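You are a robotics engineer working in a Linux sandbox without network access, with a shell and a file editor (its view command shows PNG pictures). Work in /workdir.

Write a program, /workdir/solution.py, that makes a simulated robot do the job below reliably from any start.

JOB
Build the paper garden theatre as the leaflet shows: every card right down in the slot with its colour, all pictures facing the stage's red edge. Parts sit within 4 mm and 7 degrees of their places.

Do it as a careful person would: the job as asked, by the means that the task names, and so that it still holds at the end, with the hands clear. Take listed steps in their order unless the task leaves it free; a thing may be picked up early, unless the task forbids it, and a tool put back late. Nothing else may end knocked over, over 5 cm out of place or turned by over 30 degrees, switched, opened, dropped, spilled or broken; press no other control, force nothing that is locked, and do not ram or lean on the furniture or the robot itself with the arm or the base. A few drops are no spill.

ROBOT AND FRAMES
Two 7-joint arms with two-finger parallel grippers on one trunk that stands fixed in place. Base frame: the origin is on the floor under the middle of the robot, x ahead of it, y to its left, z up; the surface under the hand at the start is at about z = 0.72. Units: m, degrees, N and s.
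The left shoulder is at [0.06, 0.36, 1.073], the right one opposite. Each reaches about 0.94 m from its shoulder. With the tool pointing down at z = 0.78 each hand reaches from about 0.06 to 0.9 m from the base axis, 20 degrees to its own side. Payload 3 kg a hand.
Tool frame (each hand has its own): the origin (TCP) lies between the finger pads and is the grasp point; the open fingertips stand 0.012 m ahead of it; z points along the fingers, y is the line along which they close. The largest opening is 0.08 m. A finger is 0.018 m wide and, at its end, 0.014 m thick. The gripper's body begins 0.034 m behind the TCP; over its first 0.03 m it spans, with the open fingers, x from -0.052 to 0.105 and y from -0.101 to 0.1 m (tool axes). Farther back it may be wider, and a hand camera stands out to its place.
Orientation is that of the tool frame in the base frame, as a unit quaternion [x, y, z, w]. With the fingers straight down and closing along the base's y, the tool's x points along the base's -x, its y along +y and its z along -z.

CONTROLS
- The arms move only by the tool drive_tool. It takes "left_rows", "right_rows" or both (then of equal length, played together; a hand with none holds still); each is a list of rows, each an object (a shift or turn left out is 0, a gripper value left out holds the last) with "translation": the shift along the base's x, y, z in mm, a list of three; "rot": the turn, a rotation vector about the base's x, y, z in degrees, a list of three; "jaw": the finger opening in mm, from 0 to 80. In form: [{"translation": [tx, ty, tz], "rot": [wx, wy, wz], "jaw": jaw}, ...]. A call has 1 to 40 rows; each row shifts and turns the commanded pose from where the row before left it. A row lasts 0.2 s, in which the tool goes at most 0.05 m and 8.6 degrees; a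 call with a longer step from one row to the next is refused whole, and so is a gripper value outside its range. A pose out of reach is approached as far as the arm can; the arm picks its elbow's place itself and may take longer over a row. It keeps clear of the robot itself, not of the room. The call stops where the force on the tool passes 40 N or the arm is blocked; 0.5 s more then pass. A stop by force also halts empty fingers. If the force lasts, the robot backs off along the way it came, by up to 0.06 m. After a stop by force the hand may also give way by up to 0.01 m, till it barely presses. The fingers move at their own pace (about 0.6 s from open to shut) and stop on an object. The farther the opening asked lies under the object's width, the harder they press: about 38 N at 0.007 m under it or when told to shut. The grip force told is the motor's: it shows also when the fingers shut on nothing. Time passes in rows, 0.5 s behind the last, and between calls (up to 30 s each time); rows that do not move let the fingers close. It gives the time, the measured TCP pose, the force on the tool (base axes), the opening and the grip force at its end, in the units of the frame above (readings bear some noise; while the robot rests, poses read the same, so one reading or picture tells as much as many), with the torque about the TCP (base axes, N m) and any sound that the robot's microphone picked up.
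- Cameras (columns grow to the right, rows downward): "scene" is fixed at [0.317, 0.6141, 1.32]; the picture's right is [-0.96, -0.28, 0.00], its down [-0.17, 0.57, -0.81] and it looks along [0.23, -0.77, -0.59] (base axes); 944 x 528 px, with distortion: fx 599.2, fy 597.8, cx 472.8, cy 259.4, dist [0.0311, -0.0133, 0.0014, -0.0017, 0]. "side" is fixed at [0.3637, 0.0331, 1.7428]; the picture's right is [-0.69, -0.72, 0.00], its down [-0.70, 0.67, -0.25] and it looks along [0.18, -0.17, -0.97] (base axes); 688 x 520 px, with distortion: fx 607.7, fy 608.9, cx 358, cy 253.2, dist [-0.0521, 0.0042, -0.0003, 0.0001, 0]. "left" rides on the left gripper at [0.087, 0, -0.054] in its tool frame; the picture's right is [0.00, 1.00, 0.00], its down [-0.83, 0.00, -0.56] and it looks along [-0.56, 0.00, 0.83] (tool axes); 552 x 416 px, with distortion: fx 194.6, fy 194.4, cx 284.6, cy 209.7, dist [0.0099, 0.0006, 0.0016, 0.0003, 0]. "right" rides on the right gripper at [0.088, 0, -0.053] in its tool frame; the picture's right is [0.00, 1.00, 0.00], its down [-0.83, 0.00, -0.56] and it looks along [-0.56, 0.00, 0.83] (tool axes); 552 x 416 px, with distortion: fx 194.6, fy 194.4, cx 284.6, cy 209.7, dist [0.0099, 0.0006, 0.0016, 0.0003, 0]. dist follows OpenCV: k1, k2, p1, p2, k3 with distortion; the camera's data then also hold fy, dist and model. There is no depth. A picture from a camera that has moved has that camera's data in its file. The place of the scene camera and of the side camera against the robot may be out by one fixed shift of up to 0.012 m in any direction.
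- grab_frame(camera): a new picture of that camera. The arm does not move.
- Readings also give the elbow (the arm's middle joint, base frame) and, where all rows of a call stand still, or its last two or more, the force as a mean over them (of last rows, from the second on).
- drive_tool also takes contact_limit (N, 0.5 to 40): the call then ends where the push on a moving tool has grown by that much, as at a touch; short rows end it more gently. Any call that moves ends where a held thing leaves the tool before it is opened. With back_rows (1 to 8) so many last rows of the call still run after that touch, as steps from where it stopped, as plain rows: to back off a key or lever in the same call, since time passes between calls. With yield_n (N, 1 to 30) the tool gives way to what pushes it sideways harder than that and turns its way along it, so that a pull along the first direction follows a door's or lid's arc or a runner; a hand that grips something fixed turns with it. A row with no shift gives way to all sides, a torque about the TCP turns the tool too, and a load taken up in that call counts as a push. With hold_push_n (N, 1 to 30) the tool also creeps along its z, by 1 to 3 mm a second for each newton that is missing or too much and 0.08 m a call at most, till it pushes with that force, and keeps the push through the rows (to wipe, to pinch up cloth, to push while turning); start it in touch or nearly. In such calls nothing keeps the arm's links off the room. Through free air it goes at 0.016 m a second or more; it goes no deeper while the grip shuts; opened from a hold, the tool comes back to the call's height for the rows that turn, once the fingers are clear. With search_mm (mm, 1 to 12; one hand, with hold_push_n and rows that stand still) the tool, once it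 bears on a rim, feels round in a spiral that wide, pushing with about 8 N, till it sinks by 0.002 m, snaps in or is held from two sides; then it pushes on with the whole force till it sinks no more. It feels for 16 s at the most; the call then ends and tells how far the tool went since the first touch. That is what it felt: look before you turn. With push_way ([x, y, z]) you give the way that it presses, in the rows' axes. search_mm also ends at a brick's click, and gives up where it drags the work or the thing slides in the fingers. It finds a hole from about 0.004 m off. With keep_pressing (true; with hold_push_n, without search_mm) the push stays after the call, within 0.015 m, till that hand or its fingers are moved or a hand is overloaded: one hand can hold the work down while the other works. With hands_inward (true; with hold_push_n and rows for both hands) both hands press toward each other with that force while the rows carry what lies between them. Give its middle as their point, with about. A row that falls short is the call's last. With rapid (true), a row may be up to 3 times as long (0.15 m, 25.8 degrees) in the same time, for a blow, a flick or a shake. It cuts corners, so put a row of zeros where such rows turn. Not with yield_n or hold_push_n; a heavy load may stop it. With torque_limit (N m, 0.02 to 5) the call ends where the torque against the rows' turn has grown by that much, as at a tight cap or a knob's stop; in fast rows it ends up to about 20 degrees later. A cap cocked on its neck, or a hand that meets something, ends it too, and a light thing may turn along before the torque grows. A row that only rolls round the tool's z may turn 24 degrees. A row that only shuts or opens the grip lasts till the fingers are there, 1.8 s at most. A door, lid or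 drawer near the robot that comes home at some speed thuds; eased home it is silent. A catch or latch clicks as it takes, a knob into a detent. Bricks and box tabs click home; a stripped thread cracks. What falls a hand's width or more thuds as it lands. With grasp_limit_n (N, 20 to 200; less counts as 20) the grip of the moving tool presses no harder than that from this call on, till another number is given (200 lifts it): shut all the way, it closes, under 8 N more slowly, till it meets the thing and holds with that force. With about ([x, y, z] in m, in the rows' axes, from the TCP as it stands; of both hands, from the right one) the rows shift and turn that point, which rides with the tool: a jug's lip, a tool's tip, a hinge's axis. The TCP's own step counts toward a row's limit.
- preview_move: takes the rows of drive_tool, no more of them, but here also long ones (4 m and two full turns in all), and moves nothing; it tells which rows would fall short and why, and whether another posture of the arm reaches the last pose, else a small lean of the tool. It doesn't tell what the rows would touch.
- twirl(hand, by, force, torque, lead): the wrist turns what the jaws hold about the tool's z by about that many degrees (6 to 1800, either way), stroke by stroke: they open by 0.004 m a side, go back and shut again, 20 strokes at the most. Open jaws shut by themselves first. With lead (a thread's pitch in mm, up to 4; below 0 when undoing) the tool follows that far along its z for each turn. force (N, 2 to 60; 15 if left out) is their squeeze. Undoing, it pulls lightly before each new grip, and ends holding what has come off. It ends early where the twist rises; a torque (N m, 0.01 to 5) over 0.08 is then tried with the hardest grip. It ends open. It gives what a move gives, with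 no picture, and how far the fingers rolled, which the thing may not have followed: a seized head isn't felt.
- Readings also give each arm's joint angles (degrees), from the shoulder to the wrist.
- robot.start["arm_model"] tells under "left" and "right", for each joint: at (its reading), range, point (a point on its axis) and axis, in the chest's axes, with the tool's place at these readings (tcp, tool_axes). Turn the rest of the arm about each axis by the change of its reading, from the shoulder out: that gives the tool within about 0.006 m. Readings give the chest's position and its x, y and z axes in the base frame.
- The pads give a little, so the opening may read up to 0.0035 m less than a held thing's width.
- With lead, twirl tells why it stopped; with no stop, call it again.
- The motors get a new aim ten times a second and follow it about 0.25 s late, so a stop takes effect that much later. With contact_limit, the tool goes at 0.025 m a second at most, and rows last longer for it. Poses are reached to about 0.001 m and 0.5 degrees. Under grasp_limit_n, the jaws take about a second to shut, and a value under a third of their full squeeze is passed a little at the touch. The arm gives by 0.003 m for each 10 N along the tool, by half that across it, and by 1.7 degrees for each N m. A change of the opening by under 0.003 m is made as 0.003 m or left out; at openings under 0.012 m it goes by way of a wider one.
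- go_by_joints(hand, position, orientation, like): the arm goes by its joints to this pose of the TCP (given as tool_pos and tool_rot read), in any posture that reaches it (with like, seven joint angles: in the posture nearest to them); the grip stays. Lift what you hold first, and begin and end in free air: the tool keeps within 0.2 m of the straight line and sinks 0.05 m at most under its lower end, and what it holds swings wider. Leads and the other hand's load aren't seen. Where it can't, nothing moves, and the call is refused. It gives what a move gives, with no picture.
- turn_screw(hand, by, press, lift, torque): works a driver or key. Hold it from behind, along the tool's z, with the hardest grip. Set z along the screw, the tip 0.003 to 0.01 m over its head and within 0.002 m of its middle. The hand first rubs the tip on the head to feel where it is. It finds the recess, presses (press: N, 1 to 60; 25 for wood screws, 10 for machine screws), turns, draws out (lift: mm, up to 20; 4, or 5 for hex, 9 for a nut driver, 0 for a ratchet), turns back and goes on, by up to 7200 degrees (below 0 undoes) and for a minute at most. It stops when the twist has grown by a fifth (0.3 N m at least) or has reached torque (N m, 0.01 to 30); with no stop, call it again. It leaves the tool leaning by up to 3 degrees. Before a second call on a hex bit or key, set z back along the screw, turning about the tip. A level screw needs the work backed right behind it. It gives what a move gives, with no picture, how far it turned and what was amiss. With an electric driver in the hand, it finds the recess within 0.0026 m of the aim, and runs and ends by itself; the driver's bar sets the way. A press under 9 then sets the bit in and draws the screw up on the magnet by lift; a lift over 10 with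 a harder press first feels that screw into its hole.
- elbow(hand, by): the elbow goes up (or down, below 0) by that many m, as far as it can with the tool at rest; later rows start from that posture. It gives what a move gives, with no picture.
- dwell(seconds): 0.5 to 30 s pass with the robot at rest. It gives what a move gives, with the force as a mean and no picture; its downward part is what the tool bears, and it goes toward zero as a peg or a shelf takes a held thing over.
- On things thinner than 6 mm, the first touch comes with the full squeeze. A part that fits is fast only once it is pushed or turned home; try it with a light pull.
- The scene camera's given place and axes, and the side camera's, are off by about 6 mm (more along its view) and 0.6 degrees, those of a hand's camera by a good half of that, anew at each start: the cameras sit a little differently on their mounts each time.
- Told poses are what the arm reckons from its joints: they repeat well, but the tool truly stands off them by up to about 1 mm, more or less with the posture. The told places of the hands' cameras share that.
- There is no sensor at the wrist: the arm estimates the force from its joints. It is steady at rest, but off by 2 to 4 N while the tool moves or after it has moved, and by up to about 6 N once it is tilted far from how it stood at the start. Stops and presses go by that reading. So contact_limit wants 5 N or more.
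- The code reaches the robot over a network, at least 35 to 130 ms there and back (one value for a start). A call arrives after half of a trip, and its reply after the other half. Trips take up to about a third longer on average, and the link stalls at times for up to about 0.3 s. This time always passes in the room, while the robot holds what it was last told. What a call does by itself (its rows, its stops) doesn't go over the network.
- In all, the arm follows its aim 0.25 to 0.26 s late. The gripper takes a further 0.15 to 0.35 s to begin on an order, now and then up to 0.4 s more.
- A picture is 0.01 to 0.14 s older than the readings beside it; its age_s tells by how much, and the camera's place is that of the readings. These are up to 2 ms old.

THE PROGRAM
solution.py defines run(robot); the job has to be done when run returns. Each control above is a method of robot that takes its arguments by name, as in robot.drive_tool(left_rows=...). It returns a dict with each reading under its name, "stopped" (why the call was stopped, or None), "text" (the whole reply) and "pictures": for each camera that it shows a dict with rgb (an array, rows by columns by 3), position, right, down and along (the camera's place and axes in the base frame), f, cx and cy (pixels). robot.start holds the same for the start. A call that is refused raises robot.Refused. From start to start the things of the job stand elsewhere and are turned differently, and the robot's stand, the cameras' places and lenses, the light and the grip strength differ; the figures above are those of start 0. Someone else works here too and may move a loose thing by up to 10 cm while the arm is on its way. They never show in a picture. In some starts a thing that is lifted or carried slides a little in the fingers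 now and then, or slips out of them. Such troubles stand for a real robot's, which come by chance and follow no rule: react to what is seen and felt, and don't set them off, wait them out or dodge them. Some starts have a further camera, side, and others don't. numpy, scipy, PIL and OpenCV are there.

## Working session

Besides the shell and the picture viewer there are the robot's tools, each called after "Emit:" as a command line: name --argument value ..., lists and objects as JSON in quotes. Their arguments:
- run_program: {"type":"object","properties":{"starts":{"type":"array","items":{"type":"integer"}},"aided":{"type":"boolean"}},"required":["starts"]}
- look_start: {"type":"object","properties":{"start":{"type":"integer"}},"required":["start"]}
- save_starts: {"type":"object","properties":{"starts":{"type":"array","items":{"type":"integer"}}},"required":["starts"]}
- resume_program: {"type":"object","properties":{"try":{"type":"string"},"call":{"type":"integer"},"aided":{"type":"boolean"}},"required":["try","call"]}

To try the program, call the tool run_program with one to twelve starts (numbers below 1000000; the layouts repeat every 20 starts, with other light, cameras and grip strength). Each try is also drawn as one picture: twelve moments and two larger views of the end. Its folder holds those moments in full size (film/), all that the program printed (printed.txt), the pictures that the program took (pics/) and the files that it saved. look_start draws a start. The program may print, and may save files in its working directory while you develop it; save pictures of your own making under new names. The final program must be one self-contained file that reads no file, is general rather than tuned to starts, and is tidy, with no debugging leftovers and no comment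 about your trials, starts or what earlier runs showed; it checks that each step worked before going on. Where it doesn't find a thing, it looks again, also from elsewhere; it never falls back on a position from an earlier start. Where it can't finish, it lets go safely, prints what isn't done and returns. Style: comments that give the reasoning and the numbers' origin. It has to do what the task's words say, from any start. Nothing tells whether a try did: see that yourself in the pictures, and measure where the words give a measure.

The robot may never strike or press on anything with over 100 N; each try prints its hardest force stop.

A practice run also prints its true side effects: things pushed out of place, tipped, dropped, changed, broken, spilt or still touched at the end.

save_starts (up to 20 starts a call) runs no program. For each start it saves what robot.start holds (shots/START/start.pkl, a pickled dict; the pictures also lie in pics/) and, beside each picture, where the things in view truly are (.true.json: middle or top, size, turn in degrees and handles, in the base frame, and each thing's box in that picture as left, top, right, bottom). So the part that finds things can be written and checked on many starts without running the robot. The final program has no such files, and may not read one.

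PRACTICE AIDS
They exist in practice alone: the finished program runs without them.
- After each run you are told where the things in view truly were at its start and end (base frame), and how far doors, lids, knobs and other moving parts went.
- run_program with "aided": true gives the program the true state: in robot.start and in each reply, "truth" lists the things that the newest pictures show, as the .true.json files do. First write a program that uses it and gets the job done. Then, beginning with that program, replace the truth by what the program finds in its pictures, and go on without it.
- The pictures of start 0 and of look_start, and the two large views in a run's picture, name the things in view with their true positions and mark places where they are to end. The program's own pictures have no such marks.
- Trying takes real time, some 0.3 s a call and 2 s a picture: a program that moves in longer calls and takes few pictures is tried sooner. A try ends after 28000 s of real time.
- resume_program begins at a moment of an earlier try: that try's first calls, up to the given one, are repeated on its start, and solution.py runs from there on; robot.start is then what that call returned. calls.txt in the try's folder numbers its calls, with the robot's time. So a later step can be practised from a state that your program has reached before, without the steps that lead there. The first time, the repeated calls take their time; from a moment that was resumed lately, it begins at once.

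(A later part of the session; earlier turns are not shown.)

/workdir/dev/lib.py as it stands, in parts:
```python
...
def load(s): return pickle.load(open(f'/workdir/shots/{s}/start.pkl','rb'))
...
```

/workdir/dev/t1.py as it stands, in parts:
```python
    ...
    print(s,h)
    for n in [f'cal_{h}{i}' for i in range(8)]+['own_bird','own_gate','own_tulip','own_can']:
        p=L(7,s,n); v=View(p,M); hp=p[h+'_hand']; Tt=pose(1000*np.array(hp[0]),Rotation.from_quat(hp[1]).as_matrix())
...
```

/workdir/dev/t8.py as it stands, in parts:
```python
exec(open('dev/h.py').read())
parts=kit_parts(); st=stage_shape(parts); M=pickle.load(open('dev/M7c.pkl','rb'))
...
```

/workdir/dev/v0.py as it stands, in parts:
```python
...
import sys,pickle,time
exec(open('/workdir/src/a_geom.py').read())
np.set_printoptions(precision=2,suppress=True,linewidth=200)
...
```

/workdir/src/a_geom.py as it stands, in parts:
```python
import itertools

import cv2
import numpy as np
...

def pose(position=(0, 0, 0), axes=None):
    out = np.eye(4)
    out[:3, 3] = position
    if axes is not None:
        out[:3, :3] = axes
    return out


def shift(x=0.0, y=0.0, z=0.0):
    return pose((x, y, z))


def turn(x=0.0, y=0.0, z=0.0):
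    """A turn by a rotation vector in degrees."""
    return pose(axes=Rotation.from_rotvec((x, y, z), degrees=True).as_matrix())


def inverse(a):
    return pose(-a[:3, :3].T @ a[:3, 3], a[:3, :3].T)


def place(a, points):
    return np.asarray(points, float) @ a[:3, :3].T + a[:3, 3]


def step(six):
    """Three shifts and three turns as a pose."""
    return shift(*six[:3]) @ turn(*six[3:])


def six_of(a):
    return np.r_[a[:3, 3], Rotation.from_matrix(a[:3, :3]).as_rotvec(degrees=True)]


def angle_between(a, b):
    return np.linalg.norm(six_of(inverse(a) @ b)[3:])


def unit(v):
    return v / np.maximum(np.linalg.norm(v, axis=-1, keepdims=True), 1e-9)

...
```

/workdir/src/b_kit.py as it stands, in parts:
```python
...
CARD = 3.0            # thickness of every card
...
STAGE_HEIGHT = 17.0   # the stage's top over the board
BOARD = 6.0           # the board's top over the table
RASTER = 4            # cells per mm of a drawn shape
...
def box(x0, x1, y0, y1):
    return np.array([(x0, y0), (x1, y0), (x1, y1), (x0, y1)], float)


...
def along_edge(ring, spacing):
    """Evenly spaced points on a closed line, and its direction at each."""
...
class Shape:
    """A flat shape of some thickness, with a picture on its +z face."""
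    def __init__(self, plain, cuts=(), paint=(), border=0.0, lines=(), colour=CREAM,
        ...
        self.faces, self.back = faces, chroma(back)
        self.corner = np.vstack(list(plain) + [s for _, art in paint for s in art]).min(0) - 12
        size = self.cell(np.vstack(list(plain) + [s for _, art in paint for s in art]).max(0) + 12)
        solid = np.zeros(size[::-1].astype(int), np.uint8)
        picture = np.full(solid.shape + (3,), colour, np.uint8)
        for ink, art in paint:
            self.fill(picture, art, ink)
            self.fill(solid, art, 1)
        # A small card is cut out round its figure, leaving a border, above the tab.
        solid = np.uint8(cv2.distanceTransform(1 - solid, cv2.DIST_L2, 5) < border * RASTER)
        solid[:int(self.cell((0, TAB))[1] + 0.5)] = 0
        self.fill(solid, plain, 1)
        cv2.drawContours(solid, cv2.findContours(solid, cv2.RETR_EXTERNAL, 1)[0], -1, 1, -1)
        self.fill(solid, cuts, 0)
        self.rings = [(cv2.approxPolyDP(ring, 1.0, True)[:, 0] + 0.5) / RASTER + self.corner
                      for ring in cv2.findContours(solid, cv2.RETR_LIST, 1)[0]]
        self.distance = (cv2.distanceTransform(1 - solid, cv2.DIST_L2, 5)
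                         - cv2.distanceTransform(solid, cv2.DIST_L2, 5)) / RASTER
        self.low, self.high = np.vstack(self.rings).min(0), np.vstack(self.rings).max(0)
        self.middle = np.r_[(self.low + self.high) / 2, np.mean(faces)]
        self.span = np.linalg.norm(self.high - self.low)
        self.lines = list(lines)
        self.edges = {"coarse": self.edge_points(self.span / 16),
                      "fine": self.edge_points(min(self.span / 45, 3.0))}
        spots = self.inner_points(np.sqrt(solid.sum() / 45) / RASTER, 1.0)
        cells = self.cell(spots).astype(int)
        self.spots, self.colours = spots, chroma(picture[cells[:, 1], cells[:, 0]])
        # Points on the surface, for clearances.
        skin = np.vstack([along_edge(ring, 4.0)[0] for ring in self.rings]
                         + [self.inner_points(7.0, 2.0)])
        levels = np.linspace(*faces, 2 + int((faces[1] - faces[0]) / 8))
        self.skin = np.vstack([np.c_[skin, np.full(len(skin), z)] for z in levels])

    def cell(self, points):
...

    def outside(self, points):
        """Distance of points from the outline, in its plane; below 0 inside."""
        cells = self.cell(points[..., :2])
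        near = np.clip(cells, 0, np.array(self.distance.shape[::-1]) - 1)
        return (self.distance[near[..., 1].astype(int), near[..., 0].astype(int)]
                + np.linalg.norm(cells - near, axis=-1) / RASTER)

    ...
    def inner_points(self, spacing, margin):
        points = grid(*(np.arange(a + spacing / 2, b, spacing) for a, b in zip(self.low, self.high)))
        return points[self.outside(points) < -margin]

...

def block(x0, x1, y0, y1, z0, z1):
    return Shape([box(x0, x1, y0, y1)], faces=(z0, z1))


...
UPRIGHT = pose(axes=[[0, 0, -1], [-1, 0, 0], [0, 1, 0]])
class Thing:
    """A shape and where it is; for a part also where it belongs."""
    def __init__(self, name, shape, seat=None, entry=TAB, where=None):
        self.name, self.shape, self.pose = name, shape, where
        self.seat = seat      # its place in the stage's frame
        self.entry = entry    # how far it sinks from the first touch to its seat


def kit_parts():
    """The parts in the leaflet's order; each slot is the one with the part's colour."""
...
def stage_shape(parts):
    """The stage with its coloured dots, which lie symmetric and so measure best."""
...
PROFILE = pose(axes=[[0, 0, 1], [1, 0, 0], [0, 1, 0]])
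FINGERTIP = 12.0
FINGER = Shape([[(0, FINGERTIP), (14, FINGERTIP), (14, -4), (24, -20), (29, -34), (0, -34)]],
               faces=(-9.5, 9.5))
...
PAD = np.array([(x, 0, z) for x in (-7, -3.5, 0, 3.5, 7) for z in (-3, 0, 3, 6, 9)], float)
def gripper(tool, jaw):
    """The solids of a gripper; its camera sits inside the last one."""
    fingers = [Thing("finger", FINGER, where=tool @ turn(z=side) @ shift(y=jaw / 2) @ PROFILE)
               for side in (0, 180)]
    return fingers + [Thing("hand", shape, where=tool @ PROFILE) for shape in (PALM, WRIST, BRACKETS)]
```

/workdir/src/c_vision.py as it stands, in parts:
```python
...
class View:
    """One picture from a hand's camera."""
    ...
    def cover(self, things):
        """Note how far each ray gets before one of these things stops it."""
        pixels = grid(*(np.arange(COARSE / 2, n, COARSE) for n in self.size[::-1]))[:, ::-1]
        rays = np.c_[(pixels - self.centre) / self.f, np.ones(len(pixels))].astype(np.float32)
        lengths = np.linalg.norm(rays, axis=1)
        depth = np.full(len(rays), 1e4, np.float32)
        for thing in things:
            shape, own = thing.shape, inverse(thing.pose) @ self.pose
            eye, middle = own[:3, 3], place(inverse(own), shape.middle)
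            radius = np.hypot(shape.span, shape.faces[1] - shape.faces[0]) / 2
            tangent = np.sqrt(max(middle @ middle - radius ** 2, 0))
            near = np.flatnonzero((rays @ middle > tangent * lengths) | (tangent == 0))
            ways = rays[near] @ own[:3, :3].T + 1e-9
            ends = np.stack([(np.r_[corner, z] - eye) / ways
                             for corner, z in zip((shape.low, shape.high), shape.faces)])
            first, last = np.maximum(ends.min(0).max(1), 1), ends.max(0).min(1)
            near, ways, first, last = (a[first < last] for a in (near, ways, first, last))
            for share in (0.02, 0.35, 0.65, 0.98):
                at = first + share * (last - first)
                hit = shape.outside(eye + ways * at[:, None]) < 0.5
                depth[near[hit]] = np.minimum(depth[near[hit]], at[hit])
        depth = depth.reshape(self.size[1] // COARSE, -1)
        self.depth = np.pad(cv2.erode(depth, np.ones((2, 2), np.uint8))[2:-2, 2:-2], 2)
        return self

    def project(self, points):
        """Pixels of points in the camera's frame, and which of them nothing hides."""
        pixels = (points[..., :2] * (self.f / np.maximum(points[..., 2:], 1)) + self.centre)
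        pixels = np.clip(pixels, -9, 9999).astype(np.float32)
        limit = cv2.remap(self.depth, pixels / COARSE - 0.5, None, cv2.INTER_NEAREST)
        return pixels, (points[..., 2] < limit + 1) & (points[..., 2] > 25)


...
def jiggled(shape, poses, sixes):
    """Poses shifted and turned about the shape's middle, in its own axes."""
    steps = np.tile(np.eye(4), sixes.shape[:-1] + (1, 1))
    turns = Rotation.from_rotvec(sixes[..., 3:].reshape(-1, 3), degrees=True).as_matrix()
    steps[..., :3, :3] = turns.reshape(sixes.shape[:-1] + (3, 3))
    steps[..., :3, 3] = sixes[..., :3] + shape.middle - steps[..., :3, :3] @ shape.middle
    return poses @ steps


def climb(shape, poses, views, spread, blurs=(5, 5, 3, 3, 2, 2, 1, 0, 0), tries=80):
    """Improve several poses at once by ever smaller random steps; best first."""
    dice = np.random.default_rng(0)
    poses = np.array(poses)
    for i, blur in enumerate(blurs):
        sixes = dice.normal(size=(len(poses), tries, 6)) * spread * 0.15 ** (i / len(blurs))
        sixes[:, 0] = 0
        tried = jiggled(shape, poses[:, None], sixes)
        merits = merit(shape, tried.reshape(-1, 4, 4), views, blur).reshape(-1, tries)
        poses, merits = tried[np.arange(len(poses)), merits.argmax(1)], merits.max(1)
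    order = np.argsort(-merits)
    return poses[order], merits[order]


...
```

```bash
cd /workdir; grep -h "\['" runs/003_start0/printed.txt | head -2 | cut -c1-300; python3 - <<'EOF'
s=open('src/a_geom.py').read()
a=s.index('def pose(')
s=s[:a]+'''def pose(position=(0, 0, 0), axes=None):
    """A 4 x 4 pose, or a stack of them from stacks of positions and axes."""
    axes = np.eye(3) if axes is None else np.asarray(axes)
    out = np.zeros(np.broadcast_shapes(np.shape(position)[:-1], axes.shape[:-2]) + (4, 4))
    out[..., :3, :3], out[..., :3, 3], out[..., 3, 3] = axes, position, 1
    return out


def shift(x=0.0, y=0.0, z=0.0):
    return pose(np.stack(np.broadcast_arrays(x, y, z), -1))


def turn(x=0.0, y=0.0, z=0.0):
    """A turn by a rotation vector in degrees."""
    vectors = np.stack(np.broadcast_arrays(x, y, z), -1)
    axes = Rotation.from_rotvec(vectors.reshape(-1, 3), degrees=True).as_matrix()
    return pose(axes=axes.reshape(vectors.shape + (3,)))


def inverse(a):
    axes = np.swapaxes(a[..., :3, :3], -1, -2)
    return pose(-(axes @ a[..., :3, 3:])[..., 0], axes)


def place(a, points):
    """A point or a list of points as a pose, or each of a stack of poses, places them."""
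    origin = a[..., :3, 3] if np.ndim(points) == 1 else a[..., None, :3, 3]
    return np.asarray(points, float) @ np.swapaxes(a[..., :3, :3], -1, -2) + origin


def step(six):
    """Three shifts and three turns as a pose."""
    six = np.moveaxis(six, -1, 0)
    return shift(*six[:3]) @ turn(*six[3:])


def six_of(a):
    turned = Rotation.from_matrix(a[..., :3, :3]).as_rotvec(degrees=True)
    return np.concatenate([a[..., :3, 3], turned], -1)


def norm(v):
    return np.linalg.norm(v, axis=-1)


def dot(a, b):
    return (a * b).sum(-1)


def unit(v):
    return v / np.maximum(norm(v), 1e-9)[..., None]


def arccos(c):
    return np.degrees(np.arccos(np.clip(c, -1, 1)))


def wrapped(degrees):
    return (degrees + 180) % 360 - 180


def angle_between(a, b):
    return arccos(((a[..., :3, :3] * b[..., :3, :3]).sum((-1, -2)) - 1) / 2)


def distance_between(a, b):
    return norm(a[..., :3, 3] - b[..., :3, 3])


def grid(*ranges):
    return np.stack(np.meshgrid(*ranges, indexing="ij"), -1).reshape(-1, len(ranges))
'''
s=s.replace("import itertools\n","import itertools\nfrom collections import namedtuple\n")
open('src/a_geom.py','w').write(s)

s=open('src/b_kit.py').read()
s=s.replace('''        # A small card is cut out round its figure, leaving a border, above the tab.
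''','''        # A small card is cut out round its figure, leaving a border, above the tab.
        self.lines = list(lines) + (self.rings_of(solid) if border else [])
''')
s=s.replace('''        self.rings = [(cv2.approxPolyDP(ring, 1.0, True)[:, 0] + 0.5) / RASTER + self.corner
                      for ring in cv2.findContours(solid, cv2.RETR_LIST, 1)[0]]
''','''        self.rings = self.rings_of(solid)
''')
s=s.replace('''        self.span = np.linalg.norm(self.high - self.low)
        self.lines = list(lines)
''','''        self.span = np.linalg.norm(self.high - self.low)
        self.radius = np.hypot(self.span, faces[1] - faces[0]) / 2
''')
s=s.replace('''        # Points on the surface, for clearances.
        skin = np.vstack([along_edge(ring, 4.0)[0] for ring in self.rings]
                         + [self.inner_points(7.0, 2.0)])
        levels = np.linspace(*faces, 2 + int((faces[1] - faces[0]) / 8))
        self.skin = np.vstack([np.c_[skin, np.full(len(skin), z)] for z in levels])
''','''        # Points on the rims, for clearances.
        rim = np.vstack([along_edge(ring, 4.0)[0] for ring in self.rings])
        levels = np.linspace(*faces, 2 + int((faces[1] - faces[0]) / 10))
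        self.skin = np.vstack([np.c_[rim, np.full(len(rim), z)] for z in levels])
''')
s=s.replace('''    def outside(self, points):
        """Distance of points from the outline''','''    def rings_of(self, image):
        return [(cv2.approxPolyDP(ring, 1.0, True)[:, 0] + 0.5) / RASTER + self.corner
                for ring in cv2.findContours(image, cv2.RETR_LIST, 1)[0] if len(ring) > 10 * RASTER]

    def outside(self, points):
        """Distance of points from the outline''')
s=s.replace('''def block(x0, x1, y0, y1, z0, z1):
    return Shape([box(x0, x1, y0, y1)], faces=(z0, z1))
''','''class Block:
    """A plain box that is only kept clear of and not looked for."""

    def __init__(self, x0, x1, y0, y1, z0, z1):
        self.low, self.high, self.faces = np.array([x0, y0]), np.array([x1, y1]), (z0, z1)
        first, last = np.array([x0, y0, z0]), np.array([x1, y1, z1])
        self.middle, self.half = (first + last) / 2, (last - first) / 2
        self.radius = norm(self.half)
        self.skin = np.vstack([grid(*(np.linspace(a, b, min(2 + int((b - a) / 8), 20) if i == edge else 2)
                                      for i, (a, b) in enumerate(zip(first, last))))
                               for edge in range(3)])

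    def outside(self, points):
        return (np.abs(points[..., :2] - self.middle[:2]) - self.half[:2]).max(-1)

    def gap(self, points):
        beyond = np.abs(points - self.middle) - self.half
        return norm(np.maximum(beyond, 0)) + np.minimum(beyond.max(-1), 0)
''')
s=s.replace('block(-','Block(-')
s=s.replace('''        self.entry = entry    # how far it sinks from the first touch to its seat
''','''        self.entry = entry    # how far it sinks from the first touch to its seat
        self.last = None      # where a lost part was last known to be
''')
s=s.replace('''    """The solids of a gripper; its camera sits inside the last one."""
    fingers = [Thing("finger", FINGER, where=tool @ turn(z=side) @ shift(y=jaw / 2) @ PROFILE)
               for side in (0, 180)]
''','''    """The solids of a gripper; its camera sits inside the last one."""
    fingers = [Thing("finger", FINGER, where=tool @ side @ shift(y=jaw / 2) @ PROFILE) for side in SIDES]
''')
s=s.replace("FINGERTIP = 12.0\n","SIDES = turn(z=[0, 180])\nFINGERTIP = 12.0\n")
open('src/b_kit.py','w').write(s)

s=open('src/c_vision.py').read()
s=s.replace('''            radius = np.hypot(shape.span, shape.faces[1] - shape.faces[0]) / 2
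            tangent = np.sqrt(max(middle @ middle - radius ** 2, 0))''','''            tangent = np.sqrt(max(middle @ middle - shape.radius ** 2, 0))''')
s=s.replace("limit + 1)","limit + 4)")
a=s.index('    steps = np.tile(np.eye(4), sixes.shape'); b=s.index('def climb')
s=s[:a]+'    return poses @ pose(shape.middle) @ step(sixes) @ pose(-shape.middle)\n\n\n'+s[b:]
open('src/c_vision.py','w').write(s)
EOF
cat > src/d_room.py <<'EOF'


# ---------------------------------------------------------------------------
# What stands where, and how much room there is
# ---------------------------------------------------------------------------

BOARD_X, BOARD_Y = (-200, 128), (-388, 400)   # the board under the kit, in the stage's frame
HOLDER = 10.0                                 # height of the holders and of the stage's cleats
TALLEST = 113.0 - STAGE_HEIGHT                # a wide card on the board, over the stage's top


def gaps(movers, things, enough=25.0):
    """For each pose of the movers, their least distance from the things, up to 'enough'."""
    least = np.full(len(movers[0].pose), enough)
    for mover, thing in itertools.product(movers, things):
        if thing.shape.gap(place(inverse(thing.pose), place(mover.pose, mover.shape.middle))).min() \
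                > mover.shape.radius + enough:
            continue
        there = inverse(thing.pose) @ mover.pose
        pairs = (mover.shape, there, thing.shape), (thing.shape, inverse(there), mover.shape)
        near = np.max([b.gap(place(at, a.middle)) - a.radius for a, at, b in pairs], 0) < least
        if near.any():
            for a, at, b in pairs:
                least[near] = np.minimum(least[near], b.gap(place(at[near], a.skin)).min(1))
    return least


def open_lines(eyes, points, things):
    """For each eye, the share of the points that no thing hides from it."""
    clear = np.ones((len(eyes), len(points)), bool)
    for thing in things:
        shape, back = thing.shape, inverse(thing.pose)
        starts = place(back, points)
        ways = place(back, eyes)[:, None] - starts + 1e-9
        ends = np.stack([(np.r_[corner, z] - starts) / ways
                         for corner, z in zip((shape.low, shape.high), shape.faces)])
        first, last = np.maximum(ends.min(0).max(-1), 0), np.minimum(ends.max(0).min(-1), 1)
        clear &= (first >= last) | (shape.outside(starts + ways * (first + last)[..., None] / 2) > 0)
    return clear.mean(1)


class Room:
    """The stage, the parts and the furniture. All of it goes where the stage goes, since
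    holders and cleats are on one loose board."""

    def __init__(self):
        self.parts = kit_parts()
        self.stage = Thing("stage", stage_shape(self.parts))
        self.fittings, self.furniture = [], []

    def set_stage(self, where):
        if self.stage.pose is None:
            floor, (x0, x1), (y0, y1) = -STAGE_HEIGHT, BOARD_X, BOARD_Y
            top = floor - BOARD
            self.fittings = [Thing("cleats", Block(-103, 83, -88, 88, floor, floor + HOLDER), where=where)]
            # The leaflet leans back by 35 degrees behind the board. Nothing is looked at
            # farther than 0.3 m from the board's ends, so the hands keep within that.
            self.furniture = [
                Thing("board", Block(x0, x1, y0, y1, top, floor), where=where),
                Thing("table", Block(x0 - 25, x1 + 300, y0 - 300, y1 + 300, top - 40, top), where=where),
                Thing("leaflet", Block(0, 60, y0, y1, 0, 300), where=where @ shift(x1 + 10, 0, top) @ turn(y=35)),
                Thing("bound", Block(-600, 600, y0 - 400, y0 - 300, -100, 700), where=where),
                Thing("bound", Block(-600, 600, y1 + 300, y1 + 400, -100, 700), where=where)]
        else:
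            change = where @ inverse(self.stage.pose)
            for thing in self.fittings + self.furniture + self.parts:
                if thing.pose is not None:
                    thing.pose = change @ thing.pose
        self.stage.pose = where

    def add_holder(self, part):
        """A holder is 16 mm thick and ends 6 mm beyond the card's foot."""
        half = part.shape.skin[part.shape.skin[:, 1] < HOLDER, 0].max() + 6
        self.fittings.append(Thing("holder", Block(-half, half, 0, HOLDER, -8, 8), where=part.pose))

    def kit(self, *but):
        return [thing for thing in self.parts + self.fittings + [self.stage]
                if thing.pose is not None and thing not in but]

    def seat_of(self, part):
        return self.stage.pose @ part.seat

    def misplacement(self, part):
        """How far a part's middle is from its place, and by how much it is turned."""
        middle = pose(part.shape.middle)
        return (distance_between(part.pose @ middle, self.seat_of(part) @ middle),
                angle_between(part.pose, self.seat_of(part)))

    def is_home(self, part):
        """The job allows 4 mm and 7 degrees; a millimetre and a degree are left for seeing."""
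        return part.pose is not None and np.all(np.less(self.misplacement(part), (3, 6)))
EOF
cat > src/e_grips.py <<'EOF'


# ---------------------------------------------------------------------------
# Ways to hold a card
# ---------------------------------------------------------------------------

# The tool's poses in the card's frame, the widths between the pads, and how poor each is.
Grips = namedtuple("Grips", "poses widths costs")


def lever_cost(shape, poses):
    """Far from the card's middle, and most of all sideways, a grip lets it turn."""
    return norm(poses[:, :2, 3] - shape.middle[:2]) / 150 + np.abs(poses[:, 0, 3]) / 100


def face_grips(shape):
    """The pads on the two faces, the fingers coming over the edge from any side."""
    spacing = shape.span / 24
    u, v, lean = grid(spacing * np.arange(-12, 13), np.arange(1, shape.high[1], 3),
                      [0, 10, -10, 20, -20, 30, -30, 45, -45, 60, -60, 90, -90, 135, -135, 180]).T
    poses = shift(u, v) @ turn(z=lean) @ turn(x=90)
    covered = np.clip(0.5 - shape.outside(place(poses, PAD)) / 3, 0, 1).mean(1)
    poses = (poses[covered > 0.55, None] @ SIDES).reshape(-1, 4, 4)
    costs = 4 * (1 - np.repeat(covered[covered > 0.55], 2)) + lever_cost(shape, poses)
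    clear = gaps(gripper(poses, CARD)[2:], [Thing("card", shape, where=np.eye(4))], 6.0) >= 6
    return Grips(poses[clear], np.full(clear.sum(), CARD), costs[clear])


def edge_grips(shape):
    """The fingertips on two facing edges, for a card that lies on one face. The tips
    end 1 mm short of that face."""
    rim = np.vstack([along_edge(ring, 0.4)[0] for ring in shape.rings])
    points = np.vstack([rim, shape.inner_points(1.0, 0.0)])
    found = []
    for angle in range(0, 180, 10):
        frame = turn(z=angle)
        along, across = (points @ frame[:2, :2]).T
        for track in np.arange(along.min() - 4, along.max() + 4, shape.span / 35):
            under = np.flatnonzero(np.abs(along - track) < FINGER.faces[1])
            under = under[np.argsort(across[under])]
            for piece in np.split(under, 1 + np.flatnonzero(np.diff(across[under]) > 3)):
                first, last = across[piece[[0, -1]]]
                touches = [along[piece[np.abs(across[piece] - end) < 0.5]] for end in (first, last)]
                start, end = max(t.min() for t in touches), min(t.max() for t in touches)
                aside = abs((start + end) / 2 - track)
                # The two touches must face each other, well inside the fingers' width.
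                if 6 < last - first < 50 and end - start > 1 and aside < 5:
                    cost = 1.5 * max(1 - (end - start) / 10, 0) + aside / 10
                    found += [(frame @ shift(track, (first + last) / 2) @ face @ side
                               @ shift(z=CARD / 2 - 1 - FINGERTIP), last - first, cost)
                              for face in turn(x=[0, 180]) for side in SIDES]
    if not found:
        return Grips(np.zeros((0, 4, 4)), np.zeros(0), np.zeros(0))
    poses, widths, costs = map(np.array, zip(*found))
    clear = gaps(gripper(poses, opening(widths)), [Thing("card", shape, where=np.eye(4))], 4.0) >= 4
    return Grips(poses[clear], widths[clear], (costs + lever_cost(shape, poses))[clear])


def opening(width):
    """The opening on the way in and out: 6 mm of air on either side."""
    return width + 12


def tipped(degrees):
    """A card tipped forward or back in the play of its slot."""
    return shift(y=3) @ turn(x=degrees) @ shift(y=-3)
EOF
cat > dev/h.py <<'EOF'
import sys,pickle,time,os,glob
for f in sorted(glob.glob('/workdir/src/[a-z]_*.py')): exec(compile(open(f).read(),f,'exec'))
np.set_printoptions(precision=2,suppress=True,linewidth=200)
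def save(name,rgb): cv2.imwrite(f'/workdir/v/{name}.png',np.clip(rgb,0,255).astype(np.uint8)[...,::-1])
def L(run,s,n): return pickle.load(open(f'/workdir/runs/{run:03d}_start{s}/{n}.pkl','rb'))
OFF={0:(0,0),1:(150,100),13:(150,100),2:(100,-100),3:(150,-50),4:(50,50),10:(50,50),5:(50,0),19:(50,0),6:(50,-50),7:(-50,0),8:(-50,-50),16:(-50,-50),9:(50,-100),11:(0,100),12:(0,100),14:(-50,100),15:(0,-100),17:(0,50),18:(150,50)}
def true_stage(s): o=OFF[s%20]; return shift(610+o[0],-120+o[1],743)
HOME={'bird':(-70,-208),'tree':(5,-140),'butterfly':(-70,-276),'lupin':(-145,-344),'tulip':(-145,-208),'daisy':(-145,-276),'watering can':(-70,-344),'toadstool':(-70,-140),'rose':(-145,-140),'gate':(5,-208),'backdrop':(82,200),'green arch':(-92,200),'yellow arch':(24,200),'purple arch':(-150,200),'pink arch':(-34,200),'right comb':(-30,315),'left comb':(-30,360),'sign':(75,-290)}
def home(n,S): return S@shift(*HOME[n],-17)@(turn(z=90) if 'comb' in n else np.eye(4))@UPRIGHT
def V(run,s,n,h,M=None,things=()):
    p=L(run,s,n); hp=p[h+'_hand']; T=pose(1000*np.array(hp[0]),Rotation.from_quat(hp[1]).as_matrix())
    v=View(p,h,T); v.jaw=hp[2]*1000
    if M is not None: v.pose=v.anchor@M[0]; v.white=M[1]
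    return v.cover(gripper(T,v.jaw)[:-1]+list(things))
def overlay(v,things,col=(0,255,255),gain=1.0,im=None):
    if im is None: im=np.clip(v.rgb*gain,0,255).astype(np.uint8)
    for t in things:
        for r in t.shape.rings:
            c=place(inverse(v.pose)@t.pose,np.c_[r,np.full(len(r),t.shape.faces[1])])
            if c[:,2].min()>10: cv2.polylines(im,[np.int32(8*(c[:,:2]/c[:,2:]*v.f+v.centre))],True,col,1,cv2.LINE_AA,shift=3)
    return im
EOF
cat > dev/t9.py <<'EOF'
exec(open('dev/h.py').read())
for p in kit_parts():
    t=time.time(); f=face_grips(p.shape); t1=time.time(); e=edge_grips(p.shape)
    b=f.costs.argmin(); k=np.argsort(e.costs)[::4][:3]
    print(p.name,len(f.costs),f.poses[b][:2,3],round(f.costs[b],2),round(t1-t,1),'|',len(e.costs),[(e.poses[i][:2,3].round().tolist(),round(e.widths[i]),round(e.costs[i],2)) for i in k],round(time.time()-t1,1),len(p.shape.skin),len(p.shape.edges['coarse'][0]))
EOF
python3 dev/t9.py
```

```text
bird 2020 [-2.63 34.  ] 0.12 0.1 | 136 [([0.0, 3.0], 16, np.float64(0.53)), ([0.0, 2.0], 16, np.float64(0.76)), ([0.0, 14.0], 20, np.float64(1.18))] 0.0 88 76
tree 2184 [ 0. 46.] 0.1 0.1 | 196 [([-0.0, 49.0], 28, np.float64(0.26)), ([-0.0, 47.0], 28, np.float64(0.45)), ([-0.0, 51.0], 28, np.float64(0.47))] 0.0 92 77
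butterfly 2638 [ 0. 31.] 0.05 0.2 | 136 [([0.0, 2.0], 16, np.float64(0.7)), ([0.0, 56.0], 33, np.float64(0.79)), ([0.0, 30.0], 27, np.float64(0.83))] 0.0 110 100
lupin 2386 [ 0. 31.] 0.01 0.1 | 96 [([0.0, 2.0], 16, np.float64(0.65)), ([-0.0, 31.0], 28, np.float64(0.7)), ([-1.0, 33.0], 28, np.float64(0.95))] 0.0 86 77
tulip 2484 [-2.79 28.  ] 0.12 0.1 | 152 [([-0.0, 52.0], 24, np.float64(0.33)), ([-0.0, 54.0], 24, np.float64(0.42)), ([-0.0, 50.0], 24, np.float64(0.51))] 0.0 108 93
daisy 2654 [ 0. 46.] 0.1 0.1 | 92 [([0.0, 37.0], 28, np.float64(0.11)), ([0.0, 2.0], 16, np.float64(0.65)), ([0.0, 31.0], 28, np.float64(0.74))] 0.0 112 99
watering can 3122 [ 0. 22.] 0.01 0.1 | 92 [([-1.0, 21.0], 41, np.float64(0.08)), ([1.0, 21.0], 41, np.float64(0.09)), ([-2.0, 21.0], 41, np.float64(0.26))] 0.0 70 79
toadstool 2808 [ 0. 37.] 0.09 0.1 | 220 [([-0.0, 24.0], 47, np.float64(0.04)), ([1.0, 24.0], 47, np.float64(0.15)), ([-2.0, 24.0], 47, np.float64(0.23))] 0.0 76 73
rose 2646 [ 0. 28.] 0.04 0.1 | 112 [([-0.0, 49.0], 26, np.float64(0.69)), ([0.0, 2.0], 16, np.float64(0.72)), ([-0.0, 47.0], 26, np.float64(0.87))] 0.0 100 90
gate 3662 [ 0. 22.] 0.01 0.1 | 128 [([0.0, 23.0], 32, np.float64(0.0)), ([0.0, 25.0], 32, np.float64(0.01)), ([0.0, 26.0], 32, np.float64(0.02))] 0.0 78 125
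backdrop 2731 [ 0. 28.] 0.19 2.5 | 0 [] 0.1 268 47
green arch 2649 [  0. 100.] 0.29 1.9 | 72 [([-3.0, 10.0], 20, np.float64(0.34)), ([3.0, 10.0], 20, np.float64(0.34)), ([-8.0, 10.0], 20, np.float64(0.4))] 0.1 396 69
yellow arch 2543 [  0. 103.] 0.31 1.7 | 80 [([-3.0, 10.0], 20, np.float64(0.34)), ([3.0, 10.0], 20, np.float64(0.34)), ([8.0, 10.0], 20, np.float64(0.39))] 0.1 412 72
purple arch 2380 [  0. 106.] 0.33 1.7 | 92 [([-3.0, 10.0], 20, np.float64(0.34)), ([3.0, 10.0], 20, np.float64(0.34)), ([3.0, 103.0], 20, np.float64(0.34))] 0.1 428 75
pink arch 2179 [0. 7.] 0.33 1.4 | 104 [([-3.0, 10.0], 20, np.float64(0.34)), ([3.0, 10.0], 20, np.float64(0.34)), ([-8.0, 10.0], 20, np.float64(0.4))] 0.1 444 77
right comb 2471 [ 0. 16.] 0.0 0.5 | 148 [([0.0, 16.0], 32, np.float64(0.0)), ([-13.0, 16.0], 32, np.float64(0.31)), ([13.0, 16.0], 32, np.float64(0.32))] 0.1 240 49
left comb 2471 [ 0. 16.] 0.0 0.5 | 148 [([0.0, 16.0], 32, np.float64(0.0)), ([-13.0, 16.0], 32, np.float64(0.31)), ([13.0, 16.0], 32, np.float64(0.32))] 0.1 240 49
sign 2965 [ 0. 19.] 0.01 0.5 | 36 [([1.0, 20.0], 40, np.float64(0.02)), ([-3.0, 20.0], 40, np.float64(0.16)), ([5.0, 20.0], 40, np.float64(0.26))] 0.0 180 48
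```

```bash
cd /workdir; cat > src/f_hand.py <<'EOF'


# ---------------------------------------------------------------------------
# The arms
# ---------------------------------------------------------------------------

UP = np.array([0.0, 0.0, 1.0])
DOWN = turn(y=180)   # fingers straight down, camera toward the robot


class Trouble(Exception):
    """A step didn't work. The job looks again and goes on from what it sees."""


def pointing(yaw, pitch=0.0):
    """Fingers down; a pitch above 0 leans them away from the camera's side."""
    return turn(z=yaw) @ turn(y=-np.asarray(pitch)) @ DOWN


def glides(start, goal):
    """Closely spaced poses from start to goal, for each way that the hand can spin."""
    leans, yaws = [], []
    for tool in (start, goal):
        leans.append(unit(np.cross(tool[:3, 2], UP)) * arccos(-tool[2, 2]))
        yaws.append(six_of(turn(*-leans[-1]) @ tool @ DOWN)[5])
    short = wrapped(yaws[1] - yaws[0])
    for spin in (short, short - np.copysign(360, short)):
        count = max(distance_between(start, goal) / 6, abs(spin) / 3, norm(leans[1] - leans[0]) / 3)
        share = np.linspace(0, 1, 2 + int(count))
        yield (pose(start[:3, 3] + np.outer(share, goal[:3, 3] - start[:3, 3]))
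               @ turn(*(leans[0] + np.outer(share, leans[1] - leans[0])).T)
               @ pointing(yaws[0] + share * spin))


class Hand:
    """One arm with its gripper and camera."""

    def __init__(self, robot, name):
        self.robot, self.name, self.side = robot, name, 1 if name == "left" else -1
        self.shoulder = 1000 * np.add(robot.start["chest position"],
                                      robot.start["arm_model"][name]["point"][0])
        self.other = None
        self.part = self.grip = self.width = None   # what it holds, and the tool's pose on it
        self.read(robot.start)
        self.mount = View(robot.start["pictures"][name], name, self.tool).told_mount
        self.white = np.zeros(2, np.float32)
        # Beside its own shoulder and high up, it is out of the other arm's way.
        self.rest = shift(420, 450 * self.side, 1070) @ DOWN

    def read(self, reply):
        self.tool = pose(1000 * np.array(reply[self.name + "_tool_pos"]),
                         Rotation.from_quat(reply[self.name + "_tool_rot"]).as_matrix())
        self.jaw = 1000 * reply[self.name + "_grip_width"]
        if self.part:
            self.part.pose = self.tool @ inverse(self.grip)

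    def solids(self):
        return gripper(self.tool, self.jaw)

    def strain(self, tools):
        """How awkward these poses are, with the elbow straight up; infinite out of reach.

        From the arm's model: upper arm 326.6 mm, forearm 392.8 mm with its axis 12.1
        degrees off that line, then 88 mm aside and 207 mm along the tool to the TCP.
        """
        z = tools[..., :3, 2]
        flange = tools[..., :3, 3] - 207 * z - self.shoulder
        forearm = unit(flange)
        for _ in range(4):
            outward = unit(forearm - z * dot(forearm, z)[..., None])
            wrist = flange - 88 * outward
            stretch, way = norm(wrist), unit(wrist)
            above = unit(UP - way * way[..., 2:])
            droop = np.radians(12.1 + arccos((392.8 ** 2 + stretch ** 2 - 326.6 ** 2) / (2 * 392.8 * stretch)))
            forearm = way * np.cos(droop)[..., None] - above * np.sin(droop)[..., None]
        roll = arccos(dot(unit(np.cross(forearm, z)), np.cross(above, way)))
        bend = arccos(dot(forearm, z))
        # The last joint turns 164 degrees either way from 45 degrees inward.
        twist = np.degrees(np.arctan2(dot(tools[..., :3, 1], outward), -dot(tools[..., :3, 0], outward)))
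        twist = np.abs(wrapped(twist + 45 * self.side))
        # Each of these is 0 while it is easy and 1 a little short of its limit.
        used = np.stack([(stretch - 670) / 43, (340 - stretch) / 60, (roll - 80) / 60, (35 - bend) / 20,
                         (twist - 110) / 46, (340 - tools[..., 0, 3]) / 50]).clip(0)
        return np.where(used.max(0) > 1, np.inf, (used ** 2).sum(0) + arccos(-z[..., 2]) / 40)

    def drive(self, rows, **options):
        try:
            reply = self.robot.drive_tool(**{self.name + "_rows": rows}, **options)
        except self.robot.Refused as refusal:
            raise Trouble(f"a move was refused: {refusal}")
        self.read(reply)
        if self.part and (self.jaw < 0.4 * self.width or "left the tool" in (reply["stopped"] or "")):
            part, self.part = self.part, None
            part.last, part.pose = part.pose, None
            raise Trouble(f"the {part.name} slipped out of the {self.name} hand")
        return reply["stopped"]

    def follow(self, path, pace=40.0, jaw=None, still=0, **options):
        """Go along poses at some mm and at most 8 degrees a row; tells why it stopped short."""
        count = max(distance_between(path[0], path[-1]) / pace,
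                    angle_between(path[1:], path[:-1]).sum() / 6)
        marks = np.linspace(0, len(path) - 1, 2 + int(count))
        index = np.minimum(marks.astype(int), len(path) - 2)
        poses = path[index] @ step(six_of(inverse(path[index]) @ path[index + 1]) * (marks - index)[:, None])
        rows = [{"translation": (b - a)[:3, 3].tolist(), "rot": six_of(b @ inverse(a))[3:].tolist()}
                for a, b in zip(poses, poses[1:])] + [{}] * still
        if jaw is not None:
            rows[0]["jaw"] = jaw
        for first in range(0, len(rows), 40):
            stopped = self.drive(rows[first:first + 40], **options)
            if stopped:
                return stopped
        return None

    def move(self, goal, **options):
        """Go straight to a pose near by."""
        return self.follow(next(glides(self.tool, goal)), **options)

    def feel(self, goal, limit=6.5):
        """Creep to a pose; tells whether something was touched before it."""
        return bool(self.move(goal, pace=2.0, contact_limit=limit))

    def set_jaw(self, jaw, **options):
        self.drive([{"jaw": jaw}], **options)

    def view(self):
        reply = self.robot.grab_frame(camera=self.name)
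        self.read(reply)
        view = View(reply["pictures"][self.name], self.name, self.tool)
        view.pose, view.white = view.anchor @ self.mount, self.white
        view.fixed = self.solids()[:-1] + self.other.solids()
        return view
EOF
cat > dev/t10.py <<'EOF'
exec(open('dev/h.py').read())
class R: start=pickle.load(open('shots/0/start.pkl','rb'))
src=open('src/f_hand.py').read().replace("        twist = np.abs(wrapped","        self.dbg=(stretch,roll,bend,twist)\n        twist = np.abs(wrapped"); exec(src)
for h in ('left','right'):
    H=Hand(R,h)
    for n in ['cal_%s%d'%(h,i) for i in range(8)]+['watch_bird','own_bird']:
        hp=L(7,8,n)[h+'_hand']; T=pose(1000*np.array(hp[0]),Rotation.from_quat(hp[1]).as_matrix()); s=H.strain(T); print(h,n,np.array(H.dbg).round(),hp[3],s.round(2))
a=shift(500,0,900)@pointing(30,20); b=shift(600,100,800)@turn(x=40)@pointing(-150,10)
for g in glides(a,b): print(len(g),np.abs(g[0]-a).max(),np.abs(g[-1]-b).max())
EOF
python3 dev/t10.py; grep -h "scene\|\[\]" runs/003_start0/printed.txt runs/004_start0/printed.txt | head -2 | cut -c1-250
```

```text
left cal_left0 [634.   0.  53.  -1.] [38.3, 44.4, 11.6, 83.3, -10.1, 53.3, 6.1] 0.0
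left cal_left1 [633.   0.  52.  89.] [26.6, 47.5, 27.1, 83.0, -24.5, 55.2, -76.5] 0.28
left cal_left2 [633.   0.  52.  -0.] [38.1, 44.3, 11.7, 83.6, -9.9, 52.9, 5.8] 0.01
left cal_left3 [635.   0.  53. -90.] [50.7, 44.0, -4.4, 83.1, 4.0, 53.3, 88.3] 0.0
left cal_left4 [ 614.    0.   21. -176.] [41.3, 28.1, 1.4, 124.7, -31.3, -3.1, 27.3] 1.42
left cal_left5 [661.   0.  86.  -1.] [33.0, 48.2, 20.9, 72.9, -13.6, 86.9, 8.0] 0.63
left cal_left6 [588.   0.  53. -46.] [34.4, 30.0, 14.9, 97.2, -9.1, 53.7, 51.1] 0.01
left cal_left7 [587.   0.  53.  45.] [22.1, 32.6, 29.5, 97.0, -18.8, 55.2, -33.1] 0.01
left watch_bird [ 541.   64.   32. -114.] [-65.3, -60.4, 123.0, 113.1, 39.0, 20.1, 44.0] 0.89
left own_bird [ 541.   64.   32. -114.] [-65.3, -60.4, 123.0, 113.1, 39.0, 20.1, 44.0] 0.89
right cal_right0 [439.   0.  33.   0.] [2.8, 16.0, 17.9, 132.1, -9.0, 33.2, 6.7] 0.02
right cal_right1 [437.   0.  32.  90.] [16.8, 15.1, 4.3, 132.5, -2.2, 32.4, 91.7] 0.02
right cal_right2 [437.   0.  32.   0.] [3.9, 15.7, 16.8, 132.5, -8.2, 32.5, 6.3] 0.03
right cal_right3 [438.   0.  33. -90.] [-12.4, 18.2, 32.6, 131.8, -17.6, 34.1, -77.5] 0.31
right cal_right4 [ 417.    5.    3. -180.] [-18.6, 12.4, 46.7, 161.6, 29.2, -23.3, -25.8] inf
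right cal_right5 [464.   0.  64.   1.] [31.5, 14.1, -10.4, 126.9, 2.7, 64.1, -1.5] 0.62
right cal_right6 [395.   1.  40. -44.] [29.4, -0.5, -8.2, 140.8, -0.6, 39.8, -44.2] 0.01
right cal_right7 [394.   0.  39.  45.] [27.6, -0.7, -6.4, 141.1, -0.1, 39.5, 45.4] 0.0
right watch_bird [488.   0.  28. -73.] [57.5, 39.0, -38.5, 119.2, 41.9, 36.0, -100.3] 0.16
right own_bird [488.   0.  28. -73.] [57.5, 39.0, -38.5, 119.2, 41.9, 36.0, -100.3] 0.16
60 2.220446049250313e-16 5.551115123125783e-16
63 2.220446049250313e-16 5.551115123125783e-16
left to [0.5  0.4  1.05] err [-0.3 -0.8 -0.1] [-0.2292 -0.2292  0.1146] F [-0.7, 1.0, 1.8] w 0.08 None t 2.0 []
right to [ 0.6 -0.3  1. ] err [ 0.6 -0.1 -0.6] [-0.0719  0.0047 -0.0267] F [-2.0, 0.3, -0.9] w 0.08 None t 3.7 []
```

```bash
cd /workdir; python3 - <<'EOF'
s=open('src/f_hand.py').read()
a=s.index("        forearm = unit(flange)\n"); b=s.index("        return np.where(used.max(0)")
s=s[:a]+'''        forearm, level = unit(flange), unit(np.cross(UP, flange))
        for _ in range(3):
            # The wrist's hinge is square to the tool; the elbow swings to keep it near level.
            hinge = unit(np.cross(forearm, z) + 0.6 * (level - z * dot(level, z)[..., None]))
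            outward = np.cross(z, hinge)
            wrist = flange - 88 * outward
            stretch, way = norm(wrist), unit(wrist)
            droop = np.radians(12.1 + arccos((392.8 ** 2 + stretch ** 2 - 326.6 ** 2) / (2 * 392.8 * stretch)))
            forearm = way * np.cos(droop)[..., None] - unit(np.cross(way, level)) * np.sin(droop)[..., None]
        # The wrist bends back to -33 degrees; the last joint turns 164 degrees either way.
        bend = np.degrees(np.arctan2(dot(forearm, outward), dot(forearm, z)))
        twist = np.degrees(np.arctan2(dot(tools[..., :3, 1], outward), -dot(tools[..., :3, 0], outward)))
        twist = np.abs(wrapped(twist - 45 * self.side))
        # Each of these is 0 while it is easy and 1 a little short of its limit.
        used = np.stack([(stretch - 670) / 43, (340 - stretch) / 60, (25 - bend) / 35,
                         (twist - 110) / 44, (340 - tools[..., 0, 3]) / 50]).clip(0)
'''+s[b:]
open('src/f_hand.py','w').write(s)
EOF
sed -i 's/(stretch,roll,bend,twist)/(stretch,bend,twist)/' dev/t10.py; python3 dev/t10.py | head -20 | cut -c1-120
```

```text
left cal_left0 [634.  53.  -1.] [38.3, 44.4, 11.6, 83.3, -10.1, 53.3, 6.1] 0.0
left cal_left1 [633.  52.  89.] [26.6, 47.5, 27.1, 83.0, -24.5, 55.2, -76.5] 0.01
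left cal_left2 [633.  52.  -1.] [38.1, 44.3, 11.7, 83.6, -9.9, 52.9, 5.8] 0.01
left cal_left3 [635.  53. -90.] [50.7, 44.0, -4.4, 83.1, 4.0, 53.3, 88.3] 0.34
left cal_left4 [466.  -4.  -1.] [41.3, 28.1, 1.4, 124.7, -31.3, -3.1, 27.3] 1.44
left cal_left5 [661.  86.  -1.] [33.0, 48.2, 20.9, 72.9, -13.6, 86.9, 8.0] 0.63
left cal_left6 [588.  53. -46.] [34.4, 30.0, 14.9, 97.2, -9.1, 53.7, 51.1] 0.01
left cal_left7 [587.  53.  44.] [22.1, 32.6, 29.5, 97.0, -18.8, 55.2, -33.1] 0.01
left watch_bird [521.  27. -89.] [-65.3, -60.4, 123.0, 113.1, 39.0, 20.1, 44.0] 1.17
left own_bird [521.  27. -89.] [-65.3, -60.4, 123.0, 113.1, 39.0, 20.1, 44.0] 1.17
right cal_right0 [439.  33.   0.] [2.8, 16.0, 17.9, 132.1, -9.0, 33.2, 6.7] 0.01
right cal_right1 [437.  32.  90.] [16.8, 15.1, 4.3, 132.5, -2.2, 32.4, 91.7] 0.33
right cal_right2 [437.  32.   0.] [3.9, 15.7, 16.8, 132.5, -8.2, 32.5, 6.3] 0.01
right cal_right3 [438.  33. -90.] [-12.4, 18.2, 32.6, 131.8, -17.6, 34.1, -77.5] 0.0
right cal_right4 [273. -22.   1.] [-18.6, 12.4, 46.7, 161.6, 29.2, -23.3, -25.8] inf
right cal_right5 [464.  64.   1.] [31.5, 14.1, -10.4, 126.9, 2.7, 64.1, -1.5] 0.62
right cal_right6 [395.  40. -44.] [29.4, -0.5, -8.2, 140.8, -0.6, 39.8, -44.2] 0.01
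right cal_right7 [394.  39.  45.] [27.6, -0.7, -6.4, 141.1, -0.1, 39.5, 45.4] 0.0
right watch_bird [488.  28. -73.] [57.5, 39.0, -38.5, 119.2, 41.9, 36.0, -100.3] 0.0
right own_bird [488.  28. -73.] [57.5, 39.0, -38.5, 119.2, 41.9, 36.0, -100.3] 0.0
```

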